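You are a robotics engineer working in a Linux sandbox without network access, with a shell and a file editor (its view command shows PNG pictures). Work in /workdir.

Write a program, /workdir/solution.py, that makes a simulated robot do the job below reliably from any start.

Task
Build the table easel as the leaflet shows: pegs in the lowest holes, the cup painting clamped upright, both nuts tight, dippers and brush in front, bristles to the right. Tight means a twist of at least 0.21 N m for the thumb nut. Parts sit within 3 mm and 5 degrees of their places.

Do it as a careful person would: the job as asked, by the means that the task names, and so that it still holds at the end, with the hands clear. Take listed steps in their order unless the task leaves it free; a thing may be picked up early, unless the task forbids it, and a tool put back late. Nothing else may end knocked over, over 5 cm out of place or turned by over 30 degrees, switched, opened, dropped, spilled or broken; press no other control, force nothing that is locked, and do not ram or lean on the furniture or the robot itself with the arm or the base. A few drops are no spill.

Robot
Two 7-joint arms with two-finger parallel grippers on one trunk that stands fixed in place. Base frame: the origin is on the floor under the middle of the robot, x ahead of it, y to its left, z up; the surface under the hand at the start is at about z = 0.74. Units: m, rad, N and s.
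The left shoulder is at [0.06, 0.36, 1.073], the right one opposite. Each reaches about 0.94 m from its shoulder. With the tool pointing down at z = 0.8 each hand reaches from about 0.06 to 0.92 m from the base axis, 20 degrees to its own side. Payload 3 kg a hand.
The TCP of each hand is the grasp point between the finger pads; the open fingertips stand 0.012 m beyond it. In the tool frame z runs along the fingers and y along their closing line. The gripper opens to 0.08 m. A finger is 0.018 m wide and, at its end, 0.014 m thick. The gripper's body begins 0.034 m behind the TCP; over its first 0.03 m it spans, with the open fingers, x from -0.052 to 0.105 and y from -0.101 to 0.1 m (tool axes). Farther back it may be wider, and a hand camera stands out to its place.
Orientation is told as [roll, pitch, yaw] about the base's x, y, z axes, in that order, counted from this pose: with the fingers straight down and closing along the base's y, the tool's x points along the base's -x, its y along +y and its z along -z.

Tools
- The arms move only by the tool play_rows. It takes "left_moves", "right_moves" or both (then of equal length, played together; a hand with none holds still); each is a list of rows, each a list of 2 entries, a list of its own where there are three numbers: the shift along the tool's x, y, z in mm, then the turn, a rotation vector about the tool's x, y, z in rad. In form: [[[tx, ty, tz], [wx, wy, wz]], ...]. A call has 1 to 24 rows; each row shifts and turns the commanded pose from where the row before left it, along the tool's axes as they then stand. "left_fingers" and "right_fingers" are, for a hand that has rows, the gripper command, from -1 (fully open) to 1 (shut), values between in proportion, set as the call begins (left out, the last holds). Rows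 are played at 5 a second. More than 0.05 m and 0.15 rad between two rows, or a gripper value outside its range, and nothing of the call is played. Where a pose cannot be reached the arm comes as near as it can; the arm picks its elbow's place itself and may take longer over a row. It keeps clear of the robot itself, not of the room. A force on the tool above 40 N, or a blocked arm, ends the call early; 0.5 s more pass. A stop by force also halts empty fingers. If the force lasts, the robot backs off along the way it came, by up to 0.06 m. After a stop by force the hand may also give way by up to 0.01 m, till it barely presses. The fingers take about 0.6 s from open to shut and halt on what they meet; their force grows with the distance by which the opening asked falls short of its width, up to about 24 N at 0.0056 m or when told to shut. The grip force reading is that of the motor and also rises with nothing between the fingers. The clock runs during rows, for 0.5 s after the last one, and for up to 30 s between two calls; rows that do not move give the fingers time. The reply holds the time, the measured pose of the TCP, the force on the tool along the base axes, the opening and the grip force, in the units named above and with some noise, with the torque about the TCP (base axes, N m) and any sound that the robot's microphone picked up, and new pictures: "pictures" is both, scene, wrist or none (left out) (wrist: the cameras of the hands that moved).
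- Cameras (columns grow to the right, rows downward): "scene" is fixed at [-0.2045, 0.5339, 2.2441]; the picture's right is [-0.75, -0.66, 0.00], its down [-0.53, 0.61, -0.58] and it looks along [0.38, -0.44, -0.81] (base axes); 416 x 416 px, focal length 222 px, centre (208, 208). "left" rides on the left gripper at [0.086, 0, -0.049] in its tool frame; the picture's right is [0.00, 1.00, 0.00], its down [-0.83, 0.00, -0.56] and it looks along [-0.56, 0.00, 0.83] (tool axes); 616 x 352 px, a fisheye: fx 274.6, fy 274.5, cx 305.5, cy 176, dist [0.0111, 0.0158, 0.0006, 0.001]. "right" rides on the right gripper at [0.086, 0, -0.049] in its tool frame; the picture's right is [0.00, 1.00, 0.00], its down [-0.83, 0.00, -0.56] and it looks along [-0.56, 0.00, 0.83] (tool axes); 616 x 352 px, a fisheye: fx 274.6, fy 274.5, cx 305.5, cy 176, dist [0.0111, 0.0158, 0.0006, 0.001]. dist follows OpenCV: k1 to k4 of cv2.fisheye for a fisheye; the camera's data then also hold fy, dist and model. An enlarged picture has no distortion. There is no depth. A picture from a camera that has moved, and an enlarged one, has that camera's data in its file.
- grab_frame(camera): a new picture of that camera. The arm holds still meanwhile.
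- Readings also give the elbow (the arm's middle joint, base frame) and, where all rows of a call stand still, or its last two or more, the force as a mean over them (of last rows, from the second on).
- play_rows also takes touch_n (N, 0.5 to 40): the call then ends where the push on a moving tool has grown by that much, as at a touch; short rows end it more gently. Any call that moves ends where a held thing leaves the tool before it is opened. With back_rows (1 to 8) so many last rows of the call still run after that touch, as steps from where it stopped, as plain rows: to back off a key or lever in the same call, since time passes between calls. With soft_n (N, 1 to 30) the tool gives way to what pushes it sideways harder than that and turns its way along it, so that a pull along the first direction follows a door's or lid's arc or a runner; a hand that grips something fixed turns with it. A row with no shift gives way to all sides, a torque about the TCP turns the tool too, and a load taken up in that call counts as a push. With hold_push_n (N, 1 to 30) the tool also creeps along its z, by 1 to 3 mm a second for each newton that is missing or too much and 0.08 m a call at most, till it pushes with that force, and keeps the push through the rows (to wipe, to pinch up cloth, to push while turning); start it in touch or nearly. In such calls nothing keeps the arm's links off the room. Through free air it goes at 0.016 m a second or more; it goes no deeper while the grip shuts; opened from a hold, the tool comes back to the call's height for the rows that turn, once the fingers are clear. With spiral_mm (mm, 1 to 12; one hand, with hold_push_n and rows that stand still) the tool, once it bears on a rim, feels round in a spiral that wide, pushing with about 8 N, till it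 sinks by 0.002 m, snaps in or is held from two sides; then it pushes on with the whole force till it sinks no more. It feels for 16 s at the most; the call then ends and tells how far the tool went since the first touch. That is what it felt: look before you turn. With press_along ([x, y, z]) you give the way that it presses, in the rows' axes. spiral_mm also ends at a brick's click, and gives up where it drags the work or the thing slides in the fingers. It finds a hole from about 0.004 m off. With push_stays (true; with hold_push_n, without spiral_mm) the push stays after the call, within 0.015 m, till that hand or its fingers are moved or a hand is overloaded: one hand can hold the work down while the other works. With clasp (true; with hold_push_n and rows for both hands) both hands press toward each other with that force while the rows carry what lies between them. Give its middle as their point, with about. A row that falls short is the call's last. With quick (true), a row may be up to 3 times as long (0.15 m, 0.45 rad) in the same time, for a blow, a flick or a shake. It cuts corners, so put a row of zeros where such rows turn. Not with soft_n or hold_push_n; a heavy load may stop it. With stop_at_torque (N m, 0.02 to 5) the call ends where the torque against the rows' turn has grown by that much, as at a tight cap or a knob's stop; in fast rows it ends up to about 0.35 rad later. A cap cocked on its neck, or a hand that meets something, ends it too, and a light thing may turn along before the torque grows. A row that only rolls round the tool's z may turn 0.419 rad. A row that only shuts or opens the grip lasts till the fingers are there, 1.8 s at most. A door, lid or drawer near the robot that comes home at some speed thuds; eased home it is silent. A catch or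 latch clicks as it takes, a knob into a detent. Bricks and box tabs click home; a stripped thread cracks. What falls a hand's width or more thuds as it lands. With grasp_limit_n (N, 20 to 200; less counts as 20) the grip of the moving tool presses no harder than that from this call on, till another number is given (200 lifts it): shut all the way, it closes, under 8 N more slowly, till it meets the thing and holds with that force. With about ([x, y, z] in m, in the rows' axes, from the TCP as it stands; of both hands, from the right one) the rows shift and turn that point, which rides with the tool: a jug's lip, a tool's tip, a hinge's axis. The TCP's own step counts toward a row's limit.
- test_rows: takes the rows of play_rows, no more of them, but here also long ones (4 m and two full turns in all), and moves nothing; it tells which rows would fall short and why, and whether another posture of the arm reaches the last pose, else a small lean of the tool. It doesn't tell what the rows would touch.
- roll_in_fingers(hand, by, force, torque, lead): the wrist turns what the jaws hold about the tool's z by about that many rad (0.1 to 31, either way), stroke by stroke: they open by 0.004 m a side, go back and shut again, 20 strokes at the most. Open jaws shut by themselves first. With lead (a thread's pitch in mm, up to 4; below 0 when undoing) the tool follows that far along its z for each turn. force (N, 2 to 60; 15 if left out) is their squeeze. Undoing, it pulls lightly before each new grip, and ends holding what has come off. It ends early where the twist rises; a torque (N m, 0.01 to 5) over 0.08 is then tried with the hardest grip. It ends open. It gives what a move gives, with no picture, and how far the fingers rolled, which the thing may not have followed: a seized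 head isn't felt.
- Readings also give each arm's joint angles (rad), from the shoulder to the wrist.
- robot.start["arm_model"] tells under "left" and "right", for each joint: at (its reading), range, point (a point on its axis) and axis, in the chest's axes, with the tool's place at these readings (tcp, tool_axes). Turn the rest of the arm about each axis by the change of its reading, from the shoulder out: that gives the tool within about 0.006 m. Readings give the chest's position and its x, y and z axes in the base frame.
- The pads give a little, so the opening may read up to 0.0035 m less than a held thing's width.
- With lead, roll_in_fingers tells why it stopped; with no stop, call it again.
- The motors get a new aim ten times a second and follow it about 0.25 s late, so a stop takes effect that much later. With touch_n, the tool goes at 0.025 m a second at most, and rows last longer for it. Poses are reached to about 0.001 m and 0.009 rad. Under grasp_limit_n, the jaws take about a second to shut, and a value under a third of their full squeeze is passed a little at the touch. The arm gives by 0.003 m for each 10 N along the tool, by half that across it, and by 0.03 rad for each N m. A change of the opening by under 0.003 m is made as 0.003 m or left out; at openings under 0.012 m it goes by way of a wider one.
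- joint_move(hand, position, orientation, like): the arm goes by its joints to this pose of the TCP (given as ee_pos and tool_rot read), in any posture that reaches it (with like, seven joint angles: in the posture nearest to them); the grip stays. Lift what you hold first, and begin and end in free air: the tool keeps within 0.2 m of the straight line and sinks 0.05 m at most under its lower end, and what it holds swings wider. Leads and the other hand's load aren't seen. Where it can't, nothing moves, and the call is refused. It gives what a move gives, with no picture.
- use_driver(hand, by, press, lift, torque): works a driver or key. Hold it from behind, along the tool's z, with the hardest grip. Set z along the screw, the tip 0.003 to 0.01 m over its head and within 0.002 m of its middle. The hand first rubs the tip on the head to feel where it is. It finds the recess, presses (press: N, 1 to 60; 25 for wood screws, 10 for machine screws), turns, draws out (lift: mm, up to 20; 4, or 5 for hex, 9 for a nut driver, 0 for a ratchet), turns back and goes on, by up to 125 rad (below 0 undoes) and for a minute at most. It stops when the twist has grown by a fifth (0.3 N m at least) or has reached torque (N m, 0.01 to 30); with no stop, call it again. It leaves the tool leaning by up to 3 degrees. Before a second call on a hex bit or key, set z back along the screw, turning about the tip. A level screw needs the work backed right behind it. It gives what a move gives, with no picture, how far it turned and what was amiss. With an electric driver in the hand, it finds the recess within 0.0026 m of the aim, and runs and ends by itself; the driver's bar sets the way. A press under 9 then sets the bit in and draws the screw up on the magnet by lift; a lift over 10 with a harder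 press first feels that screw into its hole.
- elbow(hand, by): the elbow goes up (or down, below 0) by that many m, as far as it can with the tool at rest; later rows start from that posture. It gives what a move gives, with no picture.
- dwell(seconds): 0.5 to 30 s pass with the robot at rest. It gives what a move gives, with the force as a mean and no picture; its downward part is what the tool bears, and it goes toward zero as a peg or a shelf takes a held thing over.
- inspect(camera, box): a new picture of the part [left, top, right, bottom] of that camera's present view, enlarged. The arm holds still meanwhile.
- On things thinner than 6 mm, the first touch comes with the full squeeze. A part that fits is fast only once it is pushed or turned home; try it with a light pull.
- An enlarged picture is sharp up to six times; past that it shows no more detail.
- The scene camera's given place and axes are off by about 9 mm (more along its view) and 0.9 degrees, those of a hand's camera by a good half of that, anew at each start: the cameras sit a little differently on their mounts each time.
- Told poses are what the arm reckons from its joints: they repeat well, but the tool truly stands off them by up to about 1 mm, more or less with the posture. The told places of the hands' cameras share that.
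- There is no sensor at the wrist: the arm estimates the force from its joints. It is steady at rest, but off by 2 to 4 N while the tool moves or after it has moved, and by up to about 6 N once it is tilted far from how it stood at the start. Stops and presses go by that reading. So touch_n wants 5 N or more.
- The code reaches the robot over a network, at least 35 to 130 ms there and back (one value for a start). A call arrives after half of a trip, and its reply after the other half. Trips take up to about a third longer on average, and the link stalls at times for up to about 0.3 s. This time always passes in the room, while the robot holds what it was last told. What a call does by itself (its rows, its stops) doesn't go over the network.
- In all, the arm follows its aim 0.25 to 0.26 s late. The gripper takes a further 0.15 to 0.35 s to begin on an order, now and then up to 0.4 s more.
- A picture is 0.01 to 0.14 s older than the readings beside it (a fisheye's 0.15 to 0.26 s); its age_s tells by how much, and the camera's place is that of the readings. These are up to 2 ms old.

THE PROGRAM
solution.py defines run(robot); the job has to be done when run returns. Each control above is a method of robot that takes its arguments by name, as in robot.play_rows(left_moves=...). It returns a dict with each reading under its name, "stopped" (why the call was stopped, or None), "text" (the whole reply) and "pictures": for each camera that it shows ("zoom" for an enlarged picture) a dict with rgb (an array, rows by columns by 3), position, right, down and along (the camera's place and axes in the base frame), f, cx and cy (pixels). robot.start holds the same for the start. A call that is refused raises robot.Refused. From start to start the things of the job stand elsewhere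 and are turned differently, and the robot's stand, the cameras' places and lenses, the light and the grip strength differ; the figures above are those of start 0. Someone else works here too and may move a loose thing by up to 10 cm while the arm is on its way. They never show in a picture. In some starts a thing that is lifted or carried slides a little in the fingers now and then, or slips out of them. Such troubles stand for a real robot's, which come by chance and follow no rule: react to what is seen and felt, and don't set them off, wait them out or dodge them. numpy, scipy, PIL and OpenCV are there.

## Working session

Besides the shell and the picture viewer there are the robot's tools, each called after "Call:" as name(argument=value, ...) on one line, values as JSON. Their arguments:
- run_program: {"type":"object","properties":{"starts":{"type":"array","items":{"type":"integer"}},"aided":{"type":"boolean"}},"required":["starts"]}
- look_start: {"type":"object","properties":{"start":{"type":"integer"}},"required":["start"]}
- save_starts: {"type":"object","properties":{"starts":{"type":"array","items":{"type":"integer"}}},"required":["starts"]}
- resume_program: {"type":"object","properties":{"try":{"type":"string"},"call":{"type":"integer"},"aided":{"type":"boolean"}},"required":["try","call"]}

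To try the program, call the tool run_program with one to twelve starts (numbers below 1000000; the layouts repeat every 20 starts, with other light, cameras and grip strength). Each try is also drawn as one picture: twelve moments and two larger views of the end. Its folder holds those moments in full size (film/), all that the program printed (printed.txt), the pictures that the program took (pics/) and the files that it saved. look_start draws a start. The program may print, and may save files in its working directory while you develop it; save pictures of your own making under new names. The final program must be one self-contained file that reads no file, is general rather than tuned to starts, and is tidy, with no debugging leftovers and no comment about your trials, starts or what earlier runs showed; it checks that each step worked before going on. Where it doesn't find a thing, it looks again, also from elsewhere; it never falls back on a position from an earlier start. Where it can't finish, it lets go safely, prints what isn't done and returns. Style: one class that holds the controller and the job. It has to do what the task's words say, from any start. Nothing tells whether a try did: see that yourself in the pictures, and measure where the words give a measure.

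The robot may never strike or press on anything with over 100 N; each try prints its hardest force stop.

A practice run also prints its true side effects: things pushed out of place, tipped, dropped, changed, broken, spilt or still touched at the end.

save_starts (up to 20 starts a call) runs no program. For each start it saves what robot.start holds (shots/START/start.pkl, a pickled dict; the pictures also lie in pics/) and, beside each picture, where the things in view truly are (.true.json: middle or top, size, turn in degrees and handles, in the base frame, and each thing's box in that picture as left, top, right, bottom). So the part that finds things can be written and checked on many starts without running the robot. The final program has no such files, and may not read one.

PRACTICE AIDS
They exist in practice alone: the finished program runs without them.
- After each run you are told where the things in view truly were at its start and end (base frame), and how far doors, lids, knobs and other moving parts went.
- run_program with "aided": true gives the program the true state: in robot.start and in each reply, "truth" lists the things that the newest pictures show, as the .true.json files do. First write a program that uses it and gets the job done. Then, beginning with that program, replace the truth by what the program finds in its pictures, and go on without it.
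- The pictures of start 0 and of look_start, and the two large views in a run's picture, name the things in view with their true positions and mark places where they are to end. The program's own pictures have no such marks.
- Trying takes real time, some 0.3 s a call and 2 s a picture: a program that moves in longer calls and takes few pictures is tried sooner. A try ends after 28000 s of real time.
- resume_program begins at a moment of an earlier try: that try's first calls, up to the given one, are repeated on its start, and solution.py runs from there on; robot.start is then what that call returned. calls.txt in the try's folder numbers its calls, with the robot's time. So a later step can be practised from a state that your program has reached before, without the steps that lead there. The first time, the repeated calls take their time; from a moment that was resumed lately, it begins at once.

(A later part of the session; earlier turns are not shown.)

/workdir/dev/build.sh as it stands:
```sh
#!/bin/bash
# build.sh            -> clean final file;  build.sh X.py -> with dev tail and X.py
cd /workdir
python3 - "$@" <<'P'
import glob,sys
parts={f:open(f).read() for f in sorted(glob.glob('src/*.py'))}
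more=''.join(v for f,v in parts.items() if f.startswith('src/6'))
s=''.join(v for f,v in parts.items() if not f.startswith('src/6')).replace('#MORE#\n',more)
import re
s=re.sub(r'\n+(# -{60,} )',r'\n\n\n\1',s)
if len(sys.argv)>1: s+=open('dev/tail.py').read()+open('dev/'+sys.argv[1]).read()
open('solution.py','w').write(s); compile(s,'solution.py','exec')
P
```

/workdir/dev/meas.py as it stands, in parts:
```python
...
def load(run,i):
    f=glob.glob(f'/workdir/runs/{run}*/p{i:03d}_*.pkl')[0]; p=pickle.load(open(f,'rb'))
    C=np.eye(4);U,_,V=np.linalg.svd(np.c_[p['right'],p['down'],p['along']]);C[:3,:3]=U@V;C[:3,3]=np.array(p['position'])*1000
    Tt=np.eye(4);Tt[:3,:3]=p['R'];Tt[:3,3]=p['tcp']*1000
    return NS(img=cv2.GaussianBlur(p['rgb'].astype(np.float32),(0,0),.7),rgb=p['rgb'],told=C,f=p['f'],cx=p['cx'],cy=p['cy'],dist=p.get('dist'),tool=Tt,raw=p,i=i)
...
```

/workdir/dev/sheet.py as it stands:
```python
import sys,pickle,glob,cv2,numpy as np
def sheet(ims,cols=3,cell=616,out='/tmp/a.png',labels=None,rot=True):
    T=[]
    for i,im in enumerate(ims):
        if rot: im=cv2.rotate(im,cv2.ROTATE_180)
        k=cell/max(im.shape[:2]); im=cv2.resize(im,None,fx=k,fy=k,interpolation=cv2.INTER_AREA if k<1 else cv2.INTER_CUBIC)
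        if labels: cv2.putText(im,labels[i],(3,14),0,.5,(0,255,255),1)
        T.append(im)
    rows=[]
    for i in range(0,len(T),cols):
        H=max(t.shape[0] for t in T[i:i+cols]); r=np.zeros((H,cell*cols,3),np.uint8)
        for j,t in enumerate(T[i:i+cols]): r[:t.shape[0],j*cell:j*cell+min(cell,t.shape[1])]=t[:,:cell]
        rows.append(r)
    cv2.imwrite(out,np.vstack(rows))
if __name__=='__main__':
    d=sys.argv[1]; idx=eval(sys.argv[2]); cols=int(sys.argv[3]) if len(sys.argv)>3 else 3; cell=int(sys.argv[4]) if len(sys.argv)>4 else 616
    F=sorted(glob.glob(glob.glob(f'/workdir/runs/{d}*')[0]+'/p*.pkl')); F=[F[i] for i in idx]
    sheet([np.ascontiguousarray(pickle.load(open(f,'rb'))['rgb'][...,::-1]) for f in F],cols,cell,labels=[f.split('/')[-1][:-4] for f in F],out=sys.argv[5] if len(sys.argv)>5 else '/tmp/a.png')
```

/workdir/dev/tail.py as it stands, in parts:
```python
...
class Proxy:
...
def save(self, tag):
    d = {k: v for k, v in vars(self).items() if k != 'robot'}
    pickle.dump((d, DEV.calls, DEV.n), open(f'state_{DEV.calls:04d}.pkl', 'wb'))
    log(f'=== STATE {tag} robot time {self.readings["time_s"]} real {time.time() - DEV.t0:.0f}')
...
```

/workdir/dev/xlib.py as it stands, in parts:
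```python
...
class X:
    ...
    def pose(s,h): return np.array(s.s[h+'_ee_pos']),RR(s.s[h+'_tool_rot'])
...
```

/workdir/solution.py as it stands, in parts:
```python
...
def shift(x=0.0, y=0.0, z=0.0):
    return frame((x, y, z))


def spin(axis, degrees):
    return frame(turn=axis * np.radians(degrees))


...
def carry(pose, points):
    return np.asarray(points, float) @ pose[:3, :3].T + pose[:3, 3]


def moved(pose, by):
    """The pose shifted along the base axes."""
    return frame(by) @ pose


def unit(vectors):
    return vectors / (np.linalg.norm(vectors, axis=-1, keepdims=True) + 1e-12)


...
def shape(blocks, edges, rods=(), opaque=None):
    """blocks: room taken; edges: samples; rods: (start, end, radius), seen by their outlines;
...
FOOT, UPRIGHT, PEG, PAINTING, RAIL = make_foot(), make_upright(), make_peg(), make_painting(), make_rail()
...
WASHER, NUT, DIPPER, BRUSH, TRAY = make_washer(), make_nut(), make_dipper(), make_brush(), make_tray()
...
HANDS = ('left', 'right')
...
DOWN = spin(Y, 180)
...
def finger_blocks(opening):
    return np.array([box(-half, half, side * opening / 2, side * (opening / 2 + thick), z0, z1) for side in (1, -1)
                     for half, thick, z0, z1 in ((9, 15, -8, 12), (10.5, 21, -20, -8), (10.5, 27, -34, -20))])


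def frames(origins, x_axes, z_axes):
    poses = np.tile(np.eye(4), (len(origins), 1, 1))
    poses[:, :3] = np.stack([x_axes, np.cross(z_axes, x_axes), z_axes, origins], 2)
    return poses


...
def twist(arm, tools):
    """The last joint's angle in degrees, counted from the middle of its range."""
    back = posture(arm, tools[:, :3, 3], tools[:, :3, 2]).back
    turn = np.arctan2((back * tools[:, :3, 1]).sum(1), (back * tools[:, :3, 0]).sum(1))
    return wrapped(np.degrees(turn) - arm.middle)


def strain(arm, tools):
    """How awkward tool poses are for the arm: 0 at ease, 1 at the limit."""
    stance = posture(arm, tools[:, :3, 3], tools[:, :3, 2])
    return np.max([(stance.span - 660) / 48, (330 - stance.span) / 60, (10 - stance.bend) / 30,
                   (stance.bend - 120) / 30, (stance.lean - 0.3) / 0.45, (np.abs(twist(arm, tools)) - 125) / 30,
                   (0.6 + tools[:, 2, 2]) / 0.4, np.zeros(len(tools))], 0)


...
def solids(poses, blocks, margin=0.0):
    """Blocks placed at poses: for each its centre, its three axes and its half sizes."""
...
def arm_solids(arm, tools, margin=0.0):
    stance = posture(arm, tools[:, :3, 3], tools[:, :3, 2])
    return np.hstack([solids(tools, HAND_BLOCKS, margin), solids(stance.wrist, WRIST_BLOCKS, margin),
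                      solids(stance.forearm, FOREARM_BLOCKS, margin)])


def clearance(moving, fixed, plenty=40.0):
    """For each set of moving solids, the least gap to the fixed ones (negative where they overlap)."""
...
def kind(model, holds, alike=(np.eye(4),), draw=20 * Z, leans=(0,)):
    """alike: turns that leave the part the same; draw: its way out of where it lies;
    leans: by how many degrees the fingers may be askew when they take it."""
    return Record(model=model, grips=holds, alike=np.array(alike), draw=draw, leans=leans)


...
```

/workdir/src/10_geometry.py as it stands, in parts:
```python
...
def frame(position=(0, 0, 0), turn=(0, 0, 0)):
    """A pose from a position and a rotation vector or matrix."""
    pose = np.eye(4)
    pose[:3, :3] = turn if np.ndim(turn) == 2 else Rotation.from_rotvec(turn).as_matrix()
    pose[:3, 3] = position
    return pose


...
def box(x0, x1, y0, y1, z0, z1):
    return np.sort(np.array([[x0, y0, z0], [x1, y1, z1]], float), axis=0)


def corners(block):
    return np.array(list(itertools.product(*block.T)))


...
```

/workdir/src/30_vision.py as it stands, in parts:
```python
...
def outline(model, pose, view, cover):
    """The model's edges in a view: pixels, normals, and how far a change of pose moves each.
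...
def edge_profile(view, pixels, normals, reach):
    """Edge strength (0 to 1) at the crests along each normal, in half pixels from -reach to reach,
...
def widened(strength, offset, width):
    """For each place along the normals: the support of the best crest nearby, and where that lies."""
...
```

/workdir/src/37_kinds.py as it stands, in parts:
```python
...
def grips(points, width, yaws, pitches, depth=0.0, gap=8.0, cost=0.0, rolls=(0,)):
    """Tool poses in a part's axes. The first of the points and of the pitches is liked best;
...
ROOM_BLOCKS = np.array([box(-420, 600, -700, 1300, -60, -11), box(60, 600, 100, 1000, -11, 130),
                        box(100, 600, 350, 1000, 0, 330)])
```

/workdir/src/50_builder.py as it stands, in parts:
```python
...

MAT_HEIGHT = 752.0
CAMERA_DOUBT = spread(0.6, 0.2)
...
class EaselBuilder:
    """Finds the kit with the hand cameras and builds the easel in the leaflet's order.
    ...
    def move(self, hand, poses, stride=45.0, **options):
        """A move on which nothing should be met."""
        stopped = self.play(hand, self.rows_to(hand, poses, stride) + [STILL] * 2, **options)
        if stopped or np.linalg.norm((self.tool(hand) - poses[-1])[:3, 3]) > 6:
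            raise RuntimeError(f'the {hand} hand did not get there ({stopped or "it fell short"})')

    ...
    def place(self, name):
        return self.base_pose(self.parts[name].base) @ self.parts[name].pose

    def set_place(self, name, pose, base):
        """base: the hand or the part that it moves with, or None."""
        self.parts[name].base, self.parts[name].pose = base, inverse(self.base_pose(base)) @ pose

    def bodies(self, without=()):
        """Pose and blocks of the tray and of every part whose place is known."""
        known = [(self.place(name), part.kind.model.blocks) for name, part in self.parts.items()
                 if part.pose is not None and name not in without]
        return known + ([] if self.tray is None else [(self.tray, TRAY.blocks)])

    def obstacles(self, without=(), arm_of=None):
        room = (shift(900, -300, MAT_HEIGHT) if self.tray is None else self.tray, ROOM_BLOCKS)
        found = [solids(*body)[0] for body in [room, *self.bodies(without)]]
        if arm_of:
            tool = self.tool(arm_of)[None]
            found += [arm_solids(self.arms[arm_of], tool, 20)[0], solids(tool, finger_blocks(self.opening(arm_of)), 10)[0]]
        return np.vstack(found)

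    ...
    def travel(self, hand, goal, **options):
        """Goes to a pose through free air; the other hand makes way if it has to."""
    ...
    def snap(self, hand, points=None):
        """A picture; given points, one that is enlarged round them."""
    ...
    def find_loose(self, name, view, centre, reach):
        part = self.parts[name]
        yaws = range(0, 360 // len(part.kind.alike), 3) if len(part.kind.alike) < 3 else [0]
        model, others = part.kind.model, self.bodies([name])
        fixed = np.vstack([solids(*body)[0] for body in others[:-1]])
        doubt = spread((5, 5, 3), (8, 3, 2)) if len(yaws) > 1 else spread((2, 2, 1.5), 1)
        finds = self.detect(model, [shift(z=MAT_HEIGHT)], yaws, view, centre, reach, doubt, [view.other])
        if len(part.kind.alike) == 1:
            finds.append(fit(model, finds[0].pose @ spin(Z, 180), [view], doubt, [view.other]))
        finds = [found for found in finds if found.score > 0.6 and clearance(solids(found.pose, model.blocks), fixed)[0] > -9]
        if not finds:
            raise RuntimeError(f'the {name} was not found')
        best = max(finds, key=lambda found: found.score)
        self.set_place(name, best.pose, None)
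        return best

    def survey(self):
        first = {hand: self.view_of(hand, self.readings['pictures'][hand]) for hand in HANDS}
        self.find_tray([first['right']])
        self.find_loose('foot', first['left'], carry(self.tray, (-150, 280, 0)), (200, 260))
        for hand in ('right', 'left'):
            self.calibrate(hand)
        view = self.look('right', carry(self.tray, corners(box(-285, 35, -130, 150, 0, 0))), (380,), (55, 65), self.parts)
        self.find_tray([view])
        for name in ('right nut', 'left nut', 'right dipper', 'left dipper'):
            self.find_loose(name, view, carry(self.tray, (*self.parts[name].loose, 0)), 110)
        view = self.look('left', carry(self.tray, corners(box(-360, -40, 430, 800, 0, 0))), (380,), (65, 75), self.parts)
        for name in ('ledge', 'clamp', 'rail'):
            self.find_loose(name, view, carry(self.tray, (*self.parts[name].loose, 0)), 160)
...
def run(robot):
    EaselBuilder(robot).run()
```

Call:
run_program(starts=[0])

```text
start 0: the program crashed; ended at 64 s after 30 calls; force stops 0; side effects: none; picture: runs/009_start0/film.png
truly, at the start (base frame, m): easel foot middle [0.7, 0.122, 0.771], turned -139.0 degrees; easel upright middle [0.878, 0.465, 0.877], turned -90.0 degrees; ledge peg middle [0.802, -0.095, 0.768], turned -90.0 degrees; thick washer middle [0.801, -0.225, 0.763], turned -90.0 degrees; small steel dipper middle [0.714, -0.233, 0.767], turned -11.0 degrees; easel upright middle [0.878, 0.365, 0.877], turned -90.0 degrees; ledge peg middle [0.802, -0.155, 0.768], turned -90.0 degrees; thick washer middle [0.801, -0.285, 0.763], turned -90.0 degrees; small steel dipper middle [0.716, -0.284, 0.767], turned -90.0 degrees; dark easel ledge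 middle [0.624, 0.485, 0.763], turned -106.0 degrees; small cup painting middle [0.886, -0.195, 0.817], turned -90.0 degrees; easel clamp bar middle [0.739, 0.401, 0.761], turned -90.0 degrees; easel head rail middle [0.811, 0.4, 0.758], turned -90.0 degrees; black study brush middle [0.636, -0.184, 0.768], turned -90.0 degrees; thumb nut middle [0.716, -0.094, 0.76], turned -90.0 degrees; thumb nut middle [0.716, -0.154, 0.76], turned -90.0 degrees
truly, at the end (base frame, m): easel foot middle [0.7, 0.122, 0.771], turned -139.0 degrees; easel upright middle [0.878, 0.465, 0.877], turned -90.0 degrees; ledge peg middle [0.802, -0.095, 0.768], turned -90.0 degrees; thick washer middle [0.801, -0.225, 0.763], turned -90.0 degrees; small steel dipper middle [0.714, -0.233, 0.767], turned -11.0 degrees; easel upright middle [0.878, 0.365, 0.877], turned -90.0 degrees; ledge peg middle [0.802, -0.155, 0.768], turned -90.0 degrees; thick washer middle [0.801, -0.285, 0.763], turned -90.0 degrees; small steel dipper middle [0.716, -0.284, 0.767], turned -90.0 degrees; dark easel ledge middle [0.624, 0.485, 0.763], turned -106.0 degrees; small cup painting middle [0.886, -0.195, 0.817], turned -90.0 degrees; easel clamp bar middle [0.739, 0.401, 0.761], turned -90.0 degrees; easel head rail middle [0.811, 0.4, 0.758], turned -90.0 degrees; black study brush middle [0.636, -0.184, 0.768], turned -90.0 degrees; thumb nut middle [0.716, -0.094, 0.76], turned -90.0 degrees; thumb nut middle [0.716, -0.154, 0.76], turned -90.0 degrees
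ot [694.41 114.74 757.56] [ -0.06  -0.57 -49.32]
[3]    fit v0 FOOT score 0.85 n 866 change [-9.5  14.08 -4.14 -0.21  0.81 -0.83]
[6]    fit v1 FOOT score 0.89 n 865 change [-0.93 16.31 -4.1   0.31  0.83 -0.8 ]
[8]    fit v2 FOOT score 0.88 n 908 change [ 2.48 12.24 -6.4   0.19  0.9  -0.83]
[10]    fit v3 FOOT score 0.90 n 918 change [ 2.03  7.8  -7.89  0.28  1.04 -0.74]
[12]    fit v4 FOOT score 0.92 n 868 change [-1.35  3.37 -6.73  0.46  0.72 -0.82]
[14]    fit v5 FOOT score 0.85 n 957 change [-6.7   3.56 -7.01  0.33  0.53 -0.82]
[14] calib right [2.52 5.83 1.66] [  2.91   3.84 -10.35] tilt [-0.32  1.1   0.08] foot [699.39 122.65 752.37] [  0.02   0.   -49.54] res [1.04 1.13 0.94 1.83 2.38 0.69]
[18]    fit v6 FOOT score 0.84 n 866 change [-0.09  8.12  7.11  0.51  0.13  0.38]
[20]    fit v7 FOOT score 0.81 n 963 change [-10.27   2.21   2.15  -0.36   0.42  -0.06]
[22]    fit v8 FOOT score 0.82 n 858 change [-8.53  0.69  6.68 -0.23  0.32  0.4 ]
[24]    fit v9 FOOT score 0.85 n 941 change [-6.87 -7.74  2.22 -0.48 -0.06 -0.09]
[26]    fit v10 FOOT score 0.86 n 967 change [ 2.92 -9.52  2.11 -0.04 -0.36 -0.04]
[28]    fit v11 FOOT score 0.82 n 840 change [ 7.   -1.84  7.03  0.29 -0.45  0.39]
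[28] calib left [4.97 2.8  7.71] [1.59 6.38 5.1 ] tilt [ 0.45  0.89 -0.58] foot [699.61 122.71 751.99] [  0.01  -0.01 -49.42] res [0.82 0.61 0.76 1.34 1.81 1.52]
[30]    detect [0.68 0.68 0.42 0.39 0.38 0.38]
[30] tray [ 886.99 -194.36  752.  ] [ 0.    0.   -0.28]
[30]    detect [0.87 0.84 0.59 0.54 0.42 0.39]
[30] found right nut [ 716.61 -154.03  753.16] [-0.1   0.32 -0.  ]
[30]    detect [0.87 0.84 0.59 0.54 0.42 0.39]
[30] found left nut [717.07 -93.91 752.99] [-0.1  -0.03  0.  ]
[30]    detect [0.59 0.57 0.42 0.32 0.31 0.29]
Traceback (most recent call last):
  File "solution.py", line 984, in run
    b.survey(); save(b, 'survey')
    ~~~~~~~~^^
  File "solution.py", line 914, in survey
    self.find_loose(name, view, carry(self.tray, (*self.parts[name].loose, 0)), 110)
    ~~~~~~~~~~~~~~~^^^^^^^^^^^^^^^^^^^^^^^^^^^^^^^^^^^^^^^^^^^^^^^^^^^^^^^^^^^^^^^^^
  File "solution.py", line 962, in g
    r = f(self, *a, **k)
  File "solution.py", line 900, in find_loose
    raise RuntimeError(f'the {name} was not found')
RuntimeError: the right dipper was not found
```

```bash
cd /workdir; wc -l src/*.py; cat > dev/v.py <<'E'
"""python3 dev/v.py RUN 'idx list' cols cell [nofit|crop|name]  -> /tmp/a.png with the fits drawn"""
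import sys
exec(open('/workdir/dev/off.py').read())
def lv(run,i):
    d=pickle.load(open(glob.glob(f'/workdir/runs/{run}*/v{i:03d}.pkl')[0],'rb'));v=Record(**d)
    v.image=d['image'].astype(np.float32)/255;v.rgb=(v.image**2*255);return v
def drawv(v,fits,k=2,crop=False):
    im=cv2.resize(np.ascontiguousarray((v.image[...,::-1]**1.5*255).astype(np.uint8)),None,fx=k,fy=k,interpolation=cv2.INTER_CUBIC);A=[]
    for f in fits:
        u,n,_=outline(globals()[f['name']],f['pose'],v,f.get('cover',()))
        if not len(u): continue
        s,o=edge_profile(v,u,n,5);s=widened(s,o,.8)[0][:,10];A.append(u)
        for a,b in zip(u,s): cv2.circle(im,tuple(np.round((a+.5)*k-.5).astype(int)),1,(0,255,0) if b>.4 else (0,0,255),-1)
    if crop and A:
        A=np.vstack(A)*k;lo=np.maximum(A.min(0)-40,0).astype(int);hi=(A.max(0)+40).astype(int);im=im[lo[1]:hi[1],lo[0]:hi[0]]
    return np.ascontiguousarray(im)
if __name__=='__main__' and len(sys.argv)>2:
    a=sys.argv;idx=list(eval(a[2]));mode=a[5] if len(a)>5 else ''
    ims=[]
    for i in idx:
        v=lv(a[1],i);F=[] if mode=='nofit' else v.fits
        if len(F)>6: F=[f for f in F if f['score']>.55]
        ims.append(drawv(v,F,2,mode=='crop'))
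    sheet(ims,int(a[3]) if len(a)>3 else 3,int(a[4]) if len(a)>4 else 616,labels=[f'v{i}' for i in idx])
E
python3 dev/v.py 009 '[0,2,4,7,10,12]' 3 640
```

```text
  160 src/10_geometry.py
   82 src/20_parts.py
  111 src/30_vision.py
   46 src/31_search.py
  113 src/35_arm.py
   74 src/37_kinds.py
  332 src/50_builder.py
  918 total
```

View /tmp/a.png

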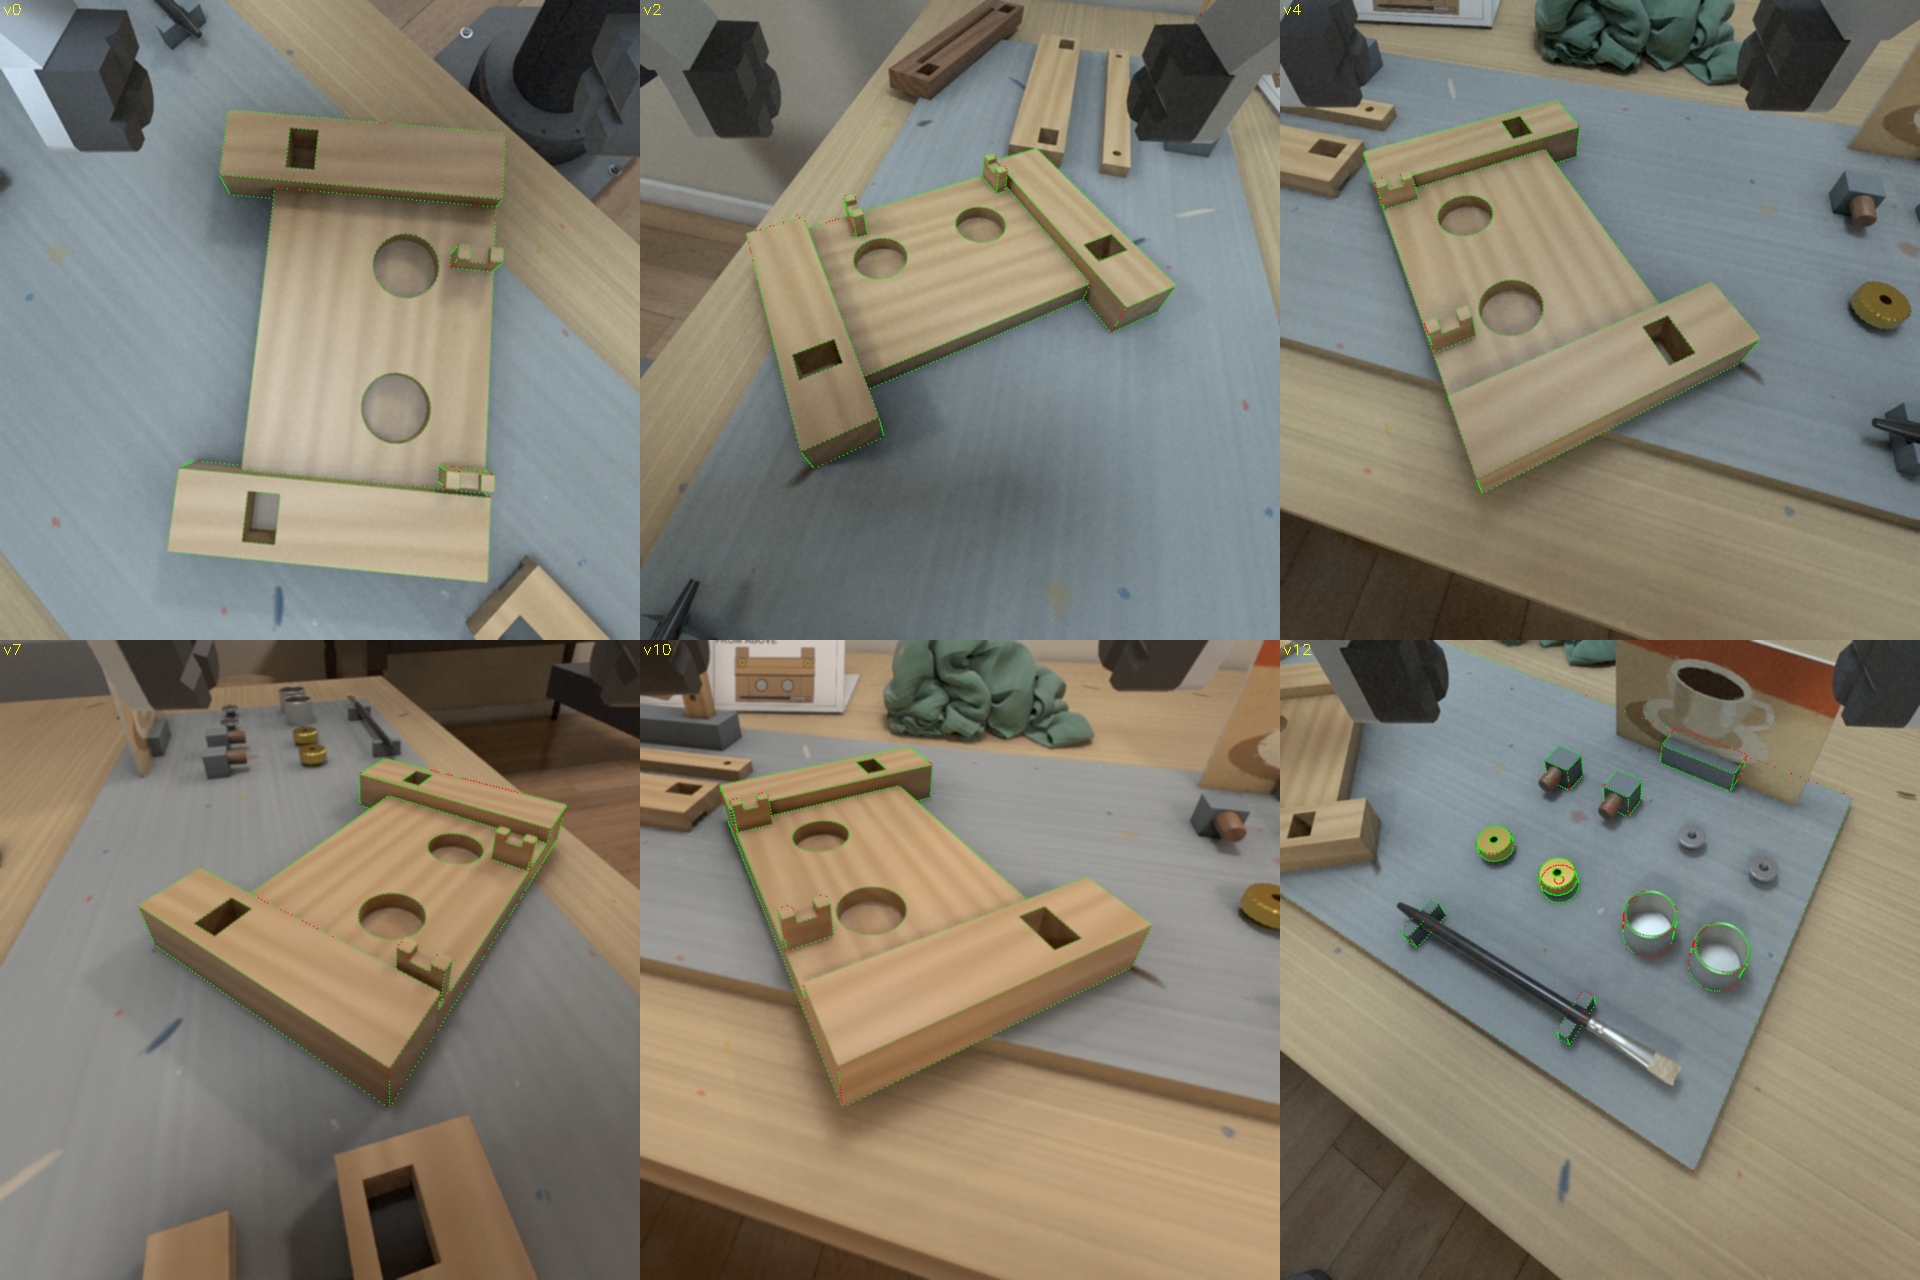

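```bash
cd /workdir; cat > src/60_plan.py <<'E'

    # ------------------------------------------------------------ choosing a grip

    def effort(self, hand, runs, opening, fixed):
        """The cost of each run of tool poses: infinite where it is out of reach or has no room."""
        arm, length = self.arms[hand], runs.shape[1]
        worst = strain(arm, runs.reshape(-1, 4, 4)).reshape(-1, length).max(1)
        cost, reached = np.full(len(runs), np.inf), worst <= 1
        if reached.any():
            tools = runs[reached].reshape(-1, 4, 4)
            room = np.minimum(clearance(arm_solids(arm, tools), fixed, 14),
                              5 * clearance(solids(tools, finger_blocks(opening)), fixed, 3)).reshape(-1, length).min(1)
            cost[reached] = np.where(room > 2, 6 * worst[reached] ** 2 + (14 - room) ** 2 / 12, np.inf)
        return cost

    def taking(self, hand, name, grip, place, fixed):
        """The cost of taking a part with a grip, and the tool's pose for it."""
        sort = self.parts[name].kind
        askew = np.array([shift(z=grip.depth) @ spin(X, lean) @ shift(z=-grip.depth) for lean in sort.leans])
        tools = ((place @ sort.alike @ grip.pose)[:, None] @ askew).reshape(-1, 4, 4)
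        runs = np.stack([tools, tools @ shift(z=-25), tools @ shift(z=-HOVER), moved(tools, self.way_out(name, place))], 1)
        cost = self.effort(hand, runs, grip.width + 2 * grip.gap, fixed) + np.tile(np.abs(sort.leans) / 2, len(sort.alike))
        cost += np.abs(twist(self.arms[hand], tools) + self.arms[hand].middle) / 200
        return cost.min(), tools[np.argmin(cost)]

    def giving(self, hand, name, grip, goal, entry, fixed):
        """The cost of setting a part at its goal with a grip, and which of its like turns is best for that."""
        alike = self.parts[name].kind.alike
        tools, away = goal @ alike @ grip.pose, goal[:3, :3] @ (entry + 25 * unit(entry))
        runs = np.stack([moved(tools, share * away) for share in (0, 0.25, 0.5, 1)], 1)
        cost = self.effort(hand, runs, grip.width + 2 * grip.gap, fixed)
        cost += np.abs(twist(self.arms[hand], tools) + self.arms[hand].middle) / 200
        return cost.min(), alike[np.argmin(cost)]

    def way_out(self, name, place):
        return place[:3, :3] @ self.parts[name].kind.draw

    def plan(self, name, place, goal, entry):
        """The best hand and grip to take a part from a place to a goal, or None."""
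        sort, fixed = self.parts[name].kind, self.obstacles([name])
        best = Record(cost=np.inf)
        for hand, grip in itertools.product(HANDS, sorted(sort.grips, key=lambda grip: grip.cost)):
            if grip.cost < best.cost:
                cost, tool = self.taking(hand, name, grip, place, fixed)
                if grip.cost + cost < best.cost:
                    more, turn = self.giving(hand, name, grip, goal, entry, fixed)
                    if grip.cost + cost + more < best.cost:
                        best = Record(cost=grip.cost + cost + more, hand=hand, grip=grip, tool=tool, turn=turn)
        return best if best.cost < np.inf else None

    def seat(self, name):
        """Where a part belongs, from where the parts that carry it now are."""
        part = self.parts[name]
        if len(part.on) == 1:
            return self.place(part.on[0]) @ part.seat
        feet, tops = (np.array([carry(self.place(post), height * Z) for post in part.on]) for height in (0, 215))
        up = unit(tops.mean(0) - feet.mean(0))
        return frames([feet.mean(0)], [unit(np.cross(tops[1] - tops[0], up))], [up])[0] @ part.seat
E
sed -i 's/^MAT_HEIGHT = 752.0/MAT_HEIGHT = 752.0\nHOVER = 55.0/' src/50_builder.py
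cat > dev/fake.py <<'E'
import subprocess,pickle,json,glob
subprocess.run('cp /workdir/solution.py /tmp/sol_keep.py; /workdir/dev/build.sh; cp /workdir/solution.py /tmp/sol_clean.py; cp /tmp/sol_keep.py /workdir/solution.py',shell=True)
exec(compile(open('/tmp/sol_clean.py').read(),'/tmp/sol_clean.py','exec'))
np.set_printoptions(precision=2,suppress=True,linewidth=220)
def show(T): return f"{T[:3,3]} {Rotation.from_matrix(T[:3,:3]).as_euler('xyz',degrees=True)}"
def truth(s):
    out={}
    for h in('scene','left','right'):
        for t in json.load(open(f'/workdir/shots/{s}/pics/000_{h}.true.json'))['things']: out[(t['name'],tuple(t['centre']))]=t
    return list(out.values())
def fake(s):
    b=EaselBuilder(Record(start=pickle.load(open(f'/workdir/shots/{s}/start.pkl','rb'))));tr=truth(s)
    g=lambda n:[t for t in tr if t['name']==n]
    P=lambda t:shift(t['centre'][0]*1000,t['centre'][1]*1000,752)@spin(Z,t['yaw']+90)
    p=g('small cup painting')[0];u=g('easel upright')[0];b.tray=P(p)
    for n,part in b.parts.items():
        if part.holder: b.set_place(n,b.tray@shift(*part.holder),None)
    for n,k in(('foot','easel foot'),('ledge','dark easel ledge'),('clamp','easel clamp bar'),('rail','easel head rail')): b.set_place(n,P(g(k)[0]),None)
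    for n,k in(('nut','thumb nut'),('dipper','small steel dipper')):
        for side,t in zip(('right','left'),sorted(g(k),key=lambda t:-t['centre'][1])): b.set_place(f'{side} {n}',P(t),None)
    return b
def dry(b,easel,verbose=False):
    keep={n:(p.pose,p.base) for n,p in b.parts.items()};out={}
    for n,p in b.parts.items():
        goal=easel if n=='foot' else b.seat(n)
        pl=b.plan(n,b.place(n),goal,p.entry if n!='foot' else 10*Z)
        out[n]=pl;b.set_place(n,goal,None)
        if verbose and pl: print(n,pl.hand,'%.1f'%pl.cost,show(pl.tool@DOWN),'|',show(goal@pl.turn@pl.grip.pose@DOWN))
    for n,p in b.parts.items(): p.pose,p.base=keep[n]
    return out
E
cat > /tmp/t.py <<'E'
exec(open('/workdir/dev/fake.py').read())
b=fake(0);t0=time.time();dry(b,b.tray@shift(-222,305,0),True);print(time.time()-t0)
print(list(b.parts))
for s in range(20):
    b=fake(s)
    fixed=np.vstack([solids(*x)[0] for x in b.bodies(['foot'])[:-1]]+[solids(b.tray,TRAY.blocks[1:])[0]])
    ys=np.arange(240,380,5);c=clearance(solids(np.array([b.tray@shift(-222,y,0) for y in ys]),FOOT.blocks),fixed)
    o=dry(b,b.tray@shift(-222,305,0))
    print(s,b.tray[:2,3],'free',ys[c>8].min(),ys[c>8].max(),' '.join(f'{p.hand[0]}{p.cost:4.1f}' if p else ' ----' for p in o.values()))
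E
python3 /tmp/t.py
```

```text
foot left 0.3 [680.32 144.64 773.  ] [  0.  -0. -49.] | [634. 110. 773.] [ 0. -0.  0.]
right upright left 8.1 [876. 365. 956.] [  0. -50.   0.] | [699.  10. 956.] [  0. -50.   0.]
left upright left 1.6 [876. 465. 956.] [  0. -35.   0.] | [699. 210. 956.] [  0. -35.   0.]
painting right 18.9 [ 884.71 -225.84  879.76] [-15. -10.  90.] | [682.    79.13 949.92] [  0. -10.  90.]
clamp left 3.6 [739. 371. 767.] [  0.  -0. -90.] | [690.5  80.  961. ] [  0.  -0. -90.]
rail left 2.5 [811.  400.  766.5] [ 0. -0. 90.] | [699.  110.  985.5] [  0.  -0. -90.]
right washer right 0.3 [ 799.66 -225.36  771.38] [ -0. -10.  15.] | [699.     8.61 992.38] [  0. -10.  90.]
left washer right 17.3 [ 801.   -289.    770.43] [  0. -30.  90.] | [697.96 206.14 991.43] [  0. -30.  75.]
right nut right 1.0 [716. -94. 768.] [  0.  -0. 120.] | [ 699.   10. 1002.] [ 0. -0. 30.]
0.7730069160461426
['foot', 'right upright', 'left upright', 'right peg', 'left peg', 'ledge', 'painting', 'clamp', 'rail', 'right washer', 'left washer', 'right nut', 'left nut', 'right dipper', 'left dipper', 'brush']
0 [ 886. -195.] free 250 345 l 0.3 l 8.1 l 1.6  ----  ----  ---- r18.9 l 3.6 l 2.5 r 0.3 r17.3 r 1.0  ----  ----  ----  ----
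1 [ 864. -322.] free 250 345 r 1.3 l 5.9 l 1.2  ----  ----  ---- r 8.9 l 4.4 l 6.8 r 0.4 r 2.6 r 0.5  ----  ----  ----  ----
2 [ 896. -355.] free 250 305 r 4.1 l 7.0 l 0.9  ----  ----  ---- r12.8 l 7.5 l 6.5 r 0.4 r 1.3 r 0.4 r 4.7  ----  ----  ----
3 [ 891. -293.] free 255 365 r 1.2 l 6.6 l 1.2  ----  ----  ---- r13.8 l 4.4 l 3.7 r 0.4 r 3.6 r 4.7  ----  ----  ----  ----
4 [ 868. -258.] free 250 375 l 0.2 l 7.2 l 1.4  ----  ----  ---- r11.6 l 3.8 l 2.4 r 0.4 r 4.3 r 0.5  ----  ----  ----  ----
5 [ 886. -180.] free 250 340 l 0.9 l 8.6 l 1.7  ----  ----  ---- r19.6 l 3.6 l 2.9 r 0.3 r16.6 r 0.8  ----  ----  ----  ----
6 [ 864. -332.] free 250 345 r 1.9 l 6.7 l 1.2  ----  ----  ---- r 8.4 l 3.1 l 9.9 r 0.4 r 1.5 r 0.6  ----  ----  ----  ----
7 [ 895. -290.] free 250 340 r 0.5 l 6.9 l 1.2  ----  ----  ---- r14.5 l 4.2 l 3.4 r 0.4 r 3.4 r 0.6  ----  ----  ----  ----
8 [ 889. -254.] free 250 340 l 0.7 l 6.9 l 1.3  ----  ----  ---- r15.4 l 3.6 l 2.3 r 0.4 r 5.3 r 0.5  ----  ----  ----  ----
9 [ 879. -185.] free 250 315 l 1.1 l 8.7 l 1.7  ----  ----  ---- r18.0 l 3.6 l 2.2 r 0.3 r17.4 r 0.9  ----  ----  ----  ----
10 [ 851. -277.] free 250 305 r 0.6 l 7.2 l 1.5  ----  ----  ---- r 8.2 l 3.6  ---- r 0.3 r 3.2 r 0.4  ----  ----  ----  ----
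11 [ 893. -263.] free 255 350 r 4.9 l 6.8 l 1.3  ----  ----  ---- r15.8 l 3.3 l 2.5 r 0.4 r 4.9 r 2.7  ----  ----  ----  ----
12 [ 875. -215.] free 250 345 l 0.6 l 7.8 l 1.6  ----  ---- l17.3 r16.4 l 2.3 l 4.9 r 0.3 r16.9 r 0.4  ----  ----  ----  ----
13 [ 878. -278.] free 265 340 l 5.4 l 7.0 l 1.3  ----  ----  ---- r11.8 l 3.7 l 2.2 r 0.4 r 3.3 r 2.7  ----  ----  ----  ----
14 [ 904. -188.] free 250 320 l 1.3 l 7.7 l 1.5  ----  ----  ----  ---- l 2.3 l 3.0 r 0.4 r18.6 r 1.4  ----  ----  ----  ----
15 [ 869. -260.] free 250 340 l 0.8 l 7.0 l 1.4  ----  ----  ---- r12.5 l 2.3 l 3.4 r 0.3 r 5.3 r 0.5  ----  ----  ----  ----
16 [ 849. -399.] free 250 375 r 0.4 l 6.4 l 0.9  ----  ----  ---- r 6.1 l 8.3 l 8.6 r 0.4 r 0.3 r 0.6 r 0.9  ----  ----  ----
17 [ 893. -306.] free 250 345 l 0.3 l 7.0 l 1.2  ----  ----  ---- r13.1 l 4.8 l 3.9 r 0.4 r 2.7 r 0.6  ----  ----  ----  ----
18 [ 845. -262.] free 250 340 r 0.6 l 7.9 l 1.6  ----  ----  ---- r 7.4 l 2.3 l 2.1 r 0.3 r 2.9 r 0.4  ----  ----  ----  ----
19 [ 876. -273.] free 250 295 r 0.7 l 6.4 l 1.3  ----  ----  ---- r12.9 l 3.6 l 4.9 r 0.4 r 5.0 r 0.5  ----  ----  ----  ----
```

```bash
cd /workdir; cat >> dev/fake.py <<'E'
NAMES=['body1','body2','blackbox','camera','stalk','link7','bump','wrist','forearm']+['fing']*6
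def why(b,hand,name,tools,opening):
    arm=b.arms[hand];best=[]
    mv=np.hstack([arm_solids(arm,tools),solids(tools,finger_blocks(opening))])
    obs={n:solids(b.place(n),p.kind.model.blocks)[0] for n,p in b.parts.items() if n!=name and p.pose is not None}
    obs['tray']=solids(b.tray,TRAY.blocks)[0];obs['room']=solids(b.tray,ROOM_BLOCKS)[0]
    for k in range(mv.shape[1]):
        for n,o in obs.items():
            c=clearance(mv[:,k:k+1],o).min()
            if c<(3 if k>8 else 10): best.append((round(c,1),NAMES[k],n))
    return f"strain {strain(arm,tools).max():.2f} "+str([(float(a),x,y) for a,x,y in sorted(best)[:4]])
def upto(b,easel,name):
    for n,p in b.parts.items():
        if n==name: break
        b.set_place(n,easel if n=='foot' else b.seat(n),None)
E
cat > /tmp/t.py <<'E'
exec(open('/workdir/dev/fake.py').read())
for name,hand,sel in(('right upright','left',slice(0,5)),('right peg','right',slice(0,4)),('left peg','right',slice(0,4)),('ledge','left',slice(30,50,5)),('right dipper','right',slice(0,6)),('left dipper','right',slice(0,6)),('brush','right',slice(0,9))):
    b=fake(3);upto(b,b.tray@shift(-222,305,0),name);p=b.parts[name];print(name)
    for g in p.kind.grips[sel]:
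        T=b.place(name)@g.pose;G=b.seat(name)@g.pose
        print('  ',show(g.pose@DOWN),'\n      take',why(b,hand,name,np.array([T,moved(T,p.kind.draw)]),g.width+2*g.gap),'\n      give',why(b,hand,name,np.array([G,moved(G,p.entry)]),g.width+2*g.gap))
E
python3 /tmp/t.py
```

```text
right upright
   [  0.   0. 200.] [  0. -45.   0.] 
      take strain 0.20 [(4.8, 'body1', 'left upright')] 
      give strain 0.35 []
   [  0.   0. 200.] [  0. -40.   0.] 
      take strain 0.00 [(1.2, 'body1', 'left upright')] 
      give strain 0.25 []
   [  0.   0. 200.] [  0. -50.   0.] 
      take strain 0.45 [(8.3, 'body1', 'left upright')] 
      give strain 0.45 []
   [  0.   0. 200.] [  0. -35.   0.] 
      take strain 0.00 [(-2.3, 'body1', 'left upright')] 
      give strain 0.13 []
   [  0.   0. 200.] [  0. -55.   0.] 
      take strain 0.69 [] 
      give strain 0.55 []
right peg
   [-17.82   0.     5.3 ] [  0. -28.   0.] 
      take strain 0.26 [(-9.6, 'body2', 'right upright'), (-4.6, 'camera', 'brush'), (-4.4, 'camera', 'tray'), (2.7, 'body1', 'right upright')] 
      give strain 0.33 [(-7.0, 'blackbox', 'right upright'), (1.4, 'bump', 'right upright')]
   [-17.44   0.     5.48] [  0. -24.   0.] 
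      take strain 0.06 [(-9.6, 'body2', 'right upright'), (-0.0, 'camera', 'brush'), (4.0, 'camera', 'tray'), (5.4, 'bump', 'right upright')] 
      give strain 0.14 [(-11.8, 'blackbox', 'right upright'), (-8.0, 'bump', 'right upright')]
   [-18.18   0.     5.09] [  0. -32.   0.] 
      take strain 0.46 [(-12.8, 'camera', 'tray'), (-9.6, 'body2', 'right upright'), (-9.0, 'camera', 'brush'), (-0.6, 'camera', 'right nut')] 
      give strain 0.52 [(-2.1, 'blackbox', 'right upright')]
   [-17.05   0.     5.64] [  0. -20.   0.] 
      take strain 0.00 [(-9.6, 'body2', 'right upright'), (5.4, 'bump', 'right upright'), (8.4, 'camera', 'brush'), (9.8, 'body1', 'right upright')] 
      give strain 0.00 [(-16.4, 'blackbox', 'right upright'), (-12.0, 'bump', 'right upright'), (7.1, 'body1', 'right upright'), (7.5, 'body2', 'right upright')]
left peg
   [-17.82   0.     5.3 ] [  0. -28.   0.] 
      take strain 0.35 [(-4.6, 'camera', 'brush'), (4.9, 'camera', 'left nut')] 
      give strain 0.06 [(-7.0, 'blackbox', 'left upright'), (1.4, 'bump', 'left upright')]
   [-17.44   0.     5.48] [  0. -24.   0.] 
      take strain 0.14 [(-0.0, 'camera', 'brush')] 
      give strain 0.00 [(-11.8, 'blackbox', 'left upright'), (-8.0, 'bump', 'left upright')]
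   [-18.18   0.     5.09] [  0. -32.   0.] 
      take strain 0.55 [(-9.0, 'camera', 'brush'), (-1.4, 'camera', 'left nut'), (4.2, 'camera', 'tray'), (8.2, 'body1', 'right dipper')] 
      give strain 0.16 [(-2.1, 'blackbox', 'left upright')]
   [-17.05   0.     5.64] [  0. -20.   0.] 
      take strain 0.00 [(8.4, 'camera', 'brush')] 
      give strain 0.00 [(-16.4, 'blackbox', 'left upright'), (-12.0, 'bump', 'left upright'), (7.1, 'body1', 'left upright'), (7.5, 'body2', 'left upright')]
ledge
   [ 0. 30. 16.] [ 0. -0. 90.] 
      take strain 0.35 [] 
      give strain 1.17 [(3.0, 'bump', 'left upright'), (6.0, 'blackbox', 'left upright'), (6.0, 'wrist', 'left upright')]
   [ 0. 30. 16.] [  0.  -0. -90.] 
      take strain 0.00 [] 
      give strain 0.00 [(-10.0, 'camera', 'left upright'), (-3.0, 'stalk', 'left upright'), (6.0, 'wrist', 'left upright')]
   [  0. -30.  16.] [ 0. -0. 90.] 
      take strain 0.56 [] 
      give strain 1.31 [(-10.0, 'camera', 'right upright'), (-6.5, 'wrist', 'right upright'), (-3.0, 'stalk', 'right upright')]
   [  0. -30.  16.] [  0.  -0. -90.] 
      take strain 0.00 [] 
      give strain 0.18 [(-17.0, 'bump', 'right upright'), (-6.5, 'wrist', 'right upright'), (6.0, 'blackbox', 'right upright')]
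right dipper
   [-1.04  0.   27.86] [  0. -15.   0.] 
      take strain 0.00 [(2.9, 'fing', 'left dipper')] 
      give strain 0.00 [(-4.7, 'bump', 'clamp'), (1.9, 'fing', 'foot'), (1.9, 'fing', 'foot'), (2.0, 'bump', 'painting')]
   [-0.69  0.   27.94] [  0. -10.   0.] 
      take strain 0.00 [] 
      give strain 0.00 [(-10.5, 'wrist', 'clamp'), (-8.8, 'bump', 'painting'), (-8.7, 'bump', 'clamp'), (2.0, 'fing', 'foot')]
   [-1.37  0.   27.76] [  0. -20.   0.] 
      take strain 0.16 [(1.7, 'fing', 'left dipper')] 
      give strain 0.00 [(1.4, 'fing', 'foot'), (1.4, 'fing', 'foot'), (7.1, 'bump', 'clamp')]
   [-1.69  0.   27.63] [  0. -25.   0.] 
      take strain 0.42 [(0.4, 'fing', 'left dipper')] 
      give strain 0.14 [(0.9, 'fing', 'foot'), (0.9, 'fing', 'foot')]
   [-2.    0.   27.46] [  0. -30.   0.] 
      take strain 0.68 [(-0.9, 'fing', 'left dipper'), (9.3, 'camera', 'tray')] 
      give strain 0.36 [(0.6, 'fing', 'foot'), (0.6, 'fing', 'foot')]
   [-0.  0. 28.] [ 0. -0.  0.] 
      take strain 0.00 [] 
      give strain 0.00 [(-29.0, 'bump', 'painting'), (-21.0, 'wrist', 'clamp'), (-18.0, 'wrist', 'rail'), (-14.0, 'link7', 'clamp')]
left dipper
   [-1.04  0.   27.86] [  0. -15.   0.] 
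      take strain 0.00 [] 
      give strain 0.00 [(-4.7, 'bump', 'clamp'), (1.9, 'fing', 'foot'), (1.9, 'fing', 'foot'), (2.0, 'bump', 'painting')]
   [-0.69  0.   27.94] [  0. -10.   0.] 
      take strain 0.00 [] 
      give strain 0.00 [(-12.4, 'wrist', 'clamp'), (-8.8, 'bump', 'painting'), (-8.7, 'bump', 'clamp'), (1.6, 'wrist', 'painting')]
   [-1.37  0.   27.76] [  0. -20.   0.] 
      take strain 0.16 [] 
      give strain 0.00 [(1.4, 'fing', 'foot'), (1.4, 'fing', 'foot'), (7.1, 'bump', 'clamp')]
   [-1.69  0.   27.63] [  0. -25.   0.] 
      take strain 0.43 [] 
      give strain 0.00 [(0.9, 'fing', 'foot'), (0.9, 'fing', 'foot')]
   [-2.    0.   27.46] [  0. -30.   0.] 
      take strain 0.69 [] 
      give strain 0.08 [(0.6, 'fing', 'foot'), (0.6, 'fing', 'foot')]
   [-0.  0. 28.] [ 0. -0.  0.] 
      take strain 0.00 [] 
      give strain 0.00 [(-29.0, 'bump', 'painting'), (-21.0, 'wrist', 'clamp'), (-20.1, 'wrist', 'rail'), (-18.0, 'bump', 'left upright')]
brush
   [-0. -5.  5.] [ 0. -0. 90.] 
      take strain 0.00 [] 
      give strain 0.00 [(-20.0, 'body1', 'painting'), (-20.0, 'body2', 'painting'), (-3.7, 'wrist', 'clamp'), (-0.5, 'body1', 'ledge')]
   [ 1.29 -5.    4.83] [15. -0. 90.] 
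      take strain 0.00 [(2.9, 'fing', 'tray')] 
      give strain 0.00 [(-45.2, 'body2', 'painting'), (-35.5, 'wrist', 'clamp'), (-34.2, 'wrist', 'rail'), (-28.5, 'body1', 'ledge')]
   [-1.29 -5.    4.83] [-15.  -0.  90.] 
      take strain 0.20 [(2.9, 'fing', 'tray')] 
      give strain 0.00 [(-6.4, 'body1', 'painting'), (0.3, 'body2', 'painting')]
   [ 1.71 -5.    4.7 ] [20. -0. 90.] 
      take strain 0.00 [(0.9, 'fing', 'tray')] 
      give strain 0.00 [(-52.0, 'wrist', 'rail'), (-51.8, 'body2', 'painting'), (-41.4, 'wrist', 'clamp'), (-31.4, 'body1', 'ledge')]
   [-1.71 -5.    4.7 ] [-20.  -0.  90.] 
      take strain 0.46 [(0.9, 'fing', 'tray')] 
      give strain 0.00 [(-0.4, 'body1', 'painting'), (8.4, 'body2', 'painting')]
   [ 2.11 -5.    4.53] [25.  0. 90.] 
      take strain 0.00 [(-1.0, 'fing', 'tray'), (8.3, 'body1', 'tray')] 
      give strain 0.00 [(-60.6, 'wrist', 'rail'), (-51.9, 'body2', 'painting'), (-45.1, 'wrist', 'clamp'), (-32.6, 'link7', 'painting')]
   [-2.11 -5.    4.53] [-25.  -0.  90.] 
      take strain 0.73 [(-1.0, 'fing', 'tray')] 
      give strain 0.10 [(6.1, 'body1', 'painting')]
   [ 2.5  -5.    4.33] [30. -0. 90.] 
      take strain 0.00 [(-2.8, 'fing', 'tray'), (-1.2, 'body1', 'tray'), (9.8, 'body1', 'room')] 
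      give strain 0.31 [(-61.7, 'wrist', 'rail'), (-47.3, 'wrist', 'clamp'), (-46.6, 'body2', 'painting'), (-44.3, 'link7', 'painting')]
   [-2.5  -5.    4.33] [-30.  -0.  90.] 
      take strain 0.99 [(-2.8, 'fing', 'tray'), (9.8, 'body1', 'room')] 
      give strain 0.31 []
```

```bash
cd /workdir; python3 - <<'E'
s=open('src/50_builder.py').read()
s=s.replace("""        for name in ('right nut', 'left nut', 'right dipper', 'left dipper'):
            self.find_loose(name, view, carry(self.tray, (*self.parts[name].loose, 0)), 110)""","""        view = self.snap('right', carry(self.tray, corners(box(-230, -110, -130, 150, 0, 30))))
        for name in ('right nut', 'left nut', 'right dipper', 'left dipper'):
            self.find_loose(name, view, carry(self.tray, (*self.parts[name].loose, 0)), 110)""")
s=s.replace("found.score > 0.6 and clearance","found.score > 0.5 and clearance")
open('src/50_builder.py','w').write(s)
E
cat > dev/x.py <<'E'
def ori(p,yaw=0,pitch=0,roll=0): return frame(p)@spin(Z,yaw)@spin(X,roll)@spin(Y,-pitch)@DOWN
def run(robot):
    b = EaselBuilder(Proxy(robot))
    b.survey(); save(b, 'survey')
    b.travel('left', ori((450,330,1000),-90,56))
    for yaw in (0,45,90,135,180):
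        b.travel('right', ori((500,-50,930),yaw))
        b.snap('left', carry(b.tool('right'), corners(box(-110,110,-110,110,-300,15))))
    b.travel('left', ori((470,250,900),-90,70))
    for yaw in (0,90,180):
        b.travel('right', ori((500,-60,1080),yaw,0,0)); 
        b.move('right',[frame(b.tool('right')[:3,3])@spin(X,35)@frame(turn=b.tool('right')[:3,:3])])
        b.snap('left', carry(b.tool('right'), corners(box(-110,110,-110,110,-300,15))))
    b.travel('left', b.arms['left'].park)
    save(b,'pics')
E
dev/build.sh x.py
```

```text
(no output)
```

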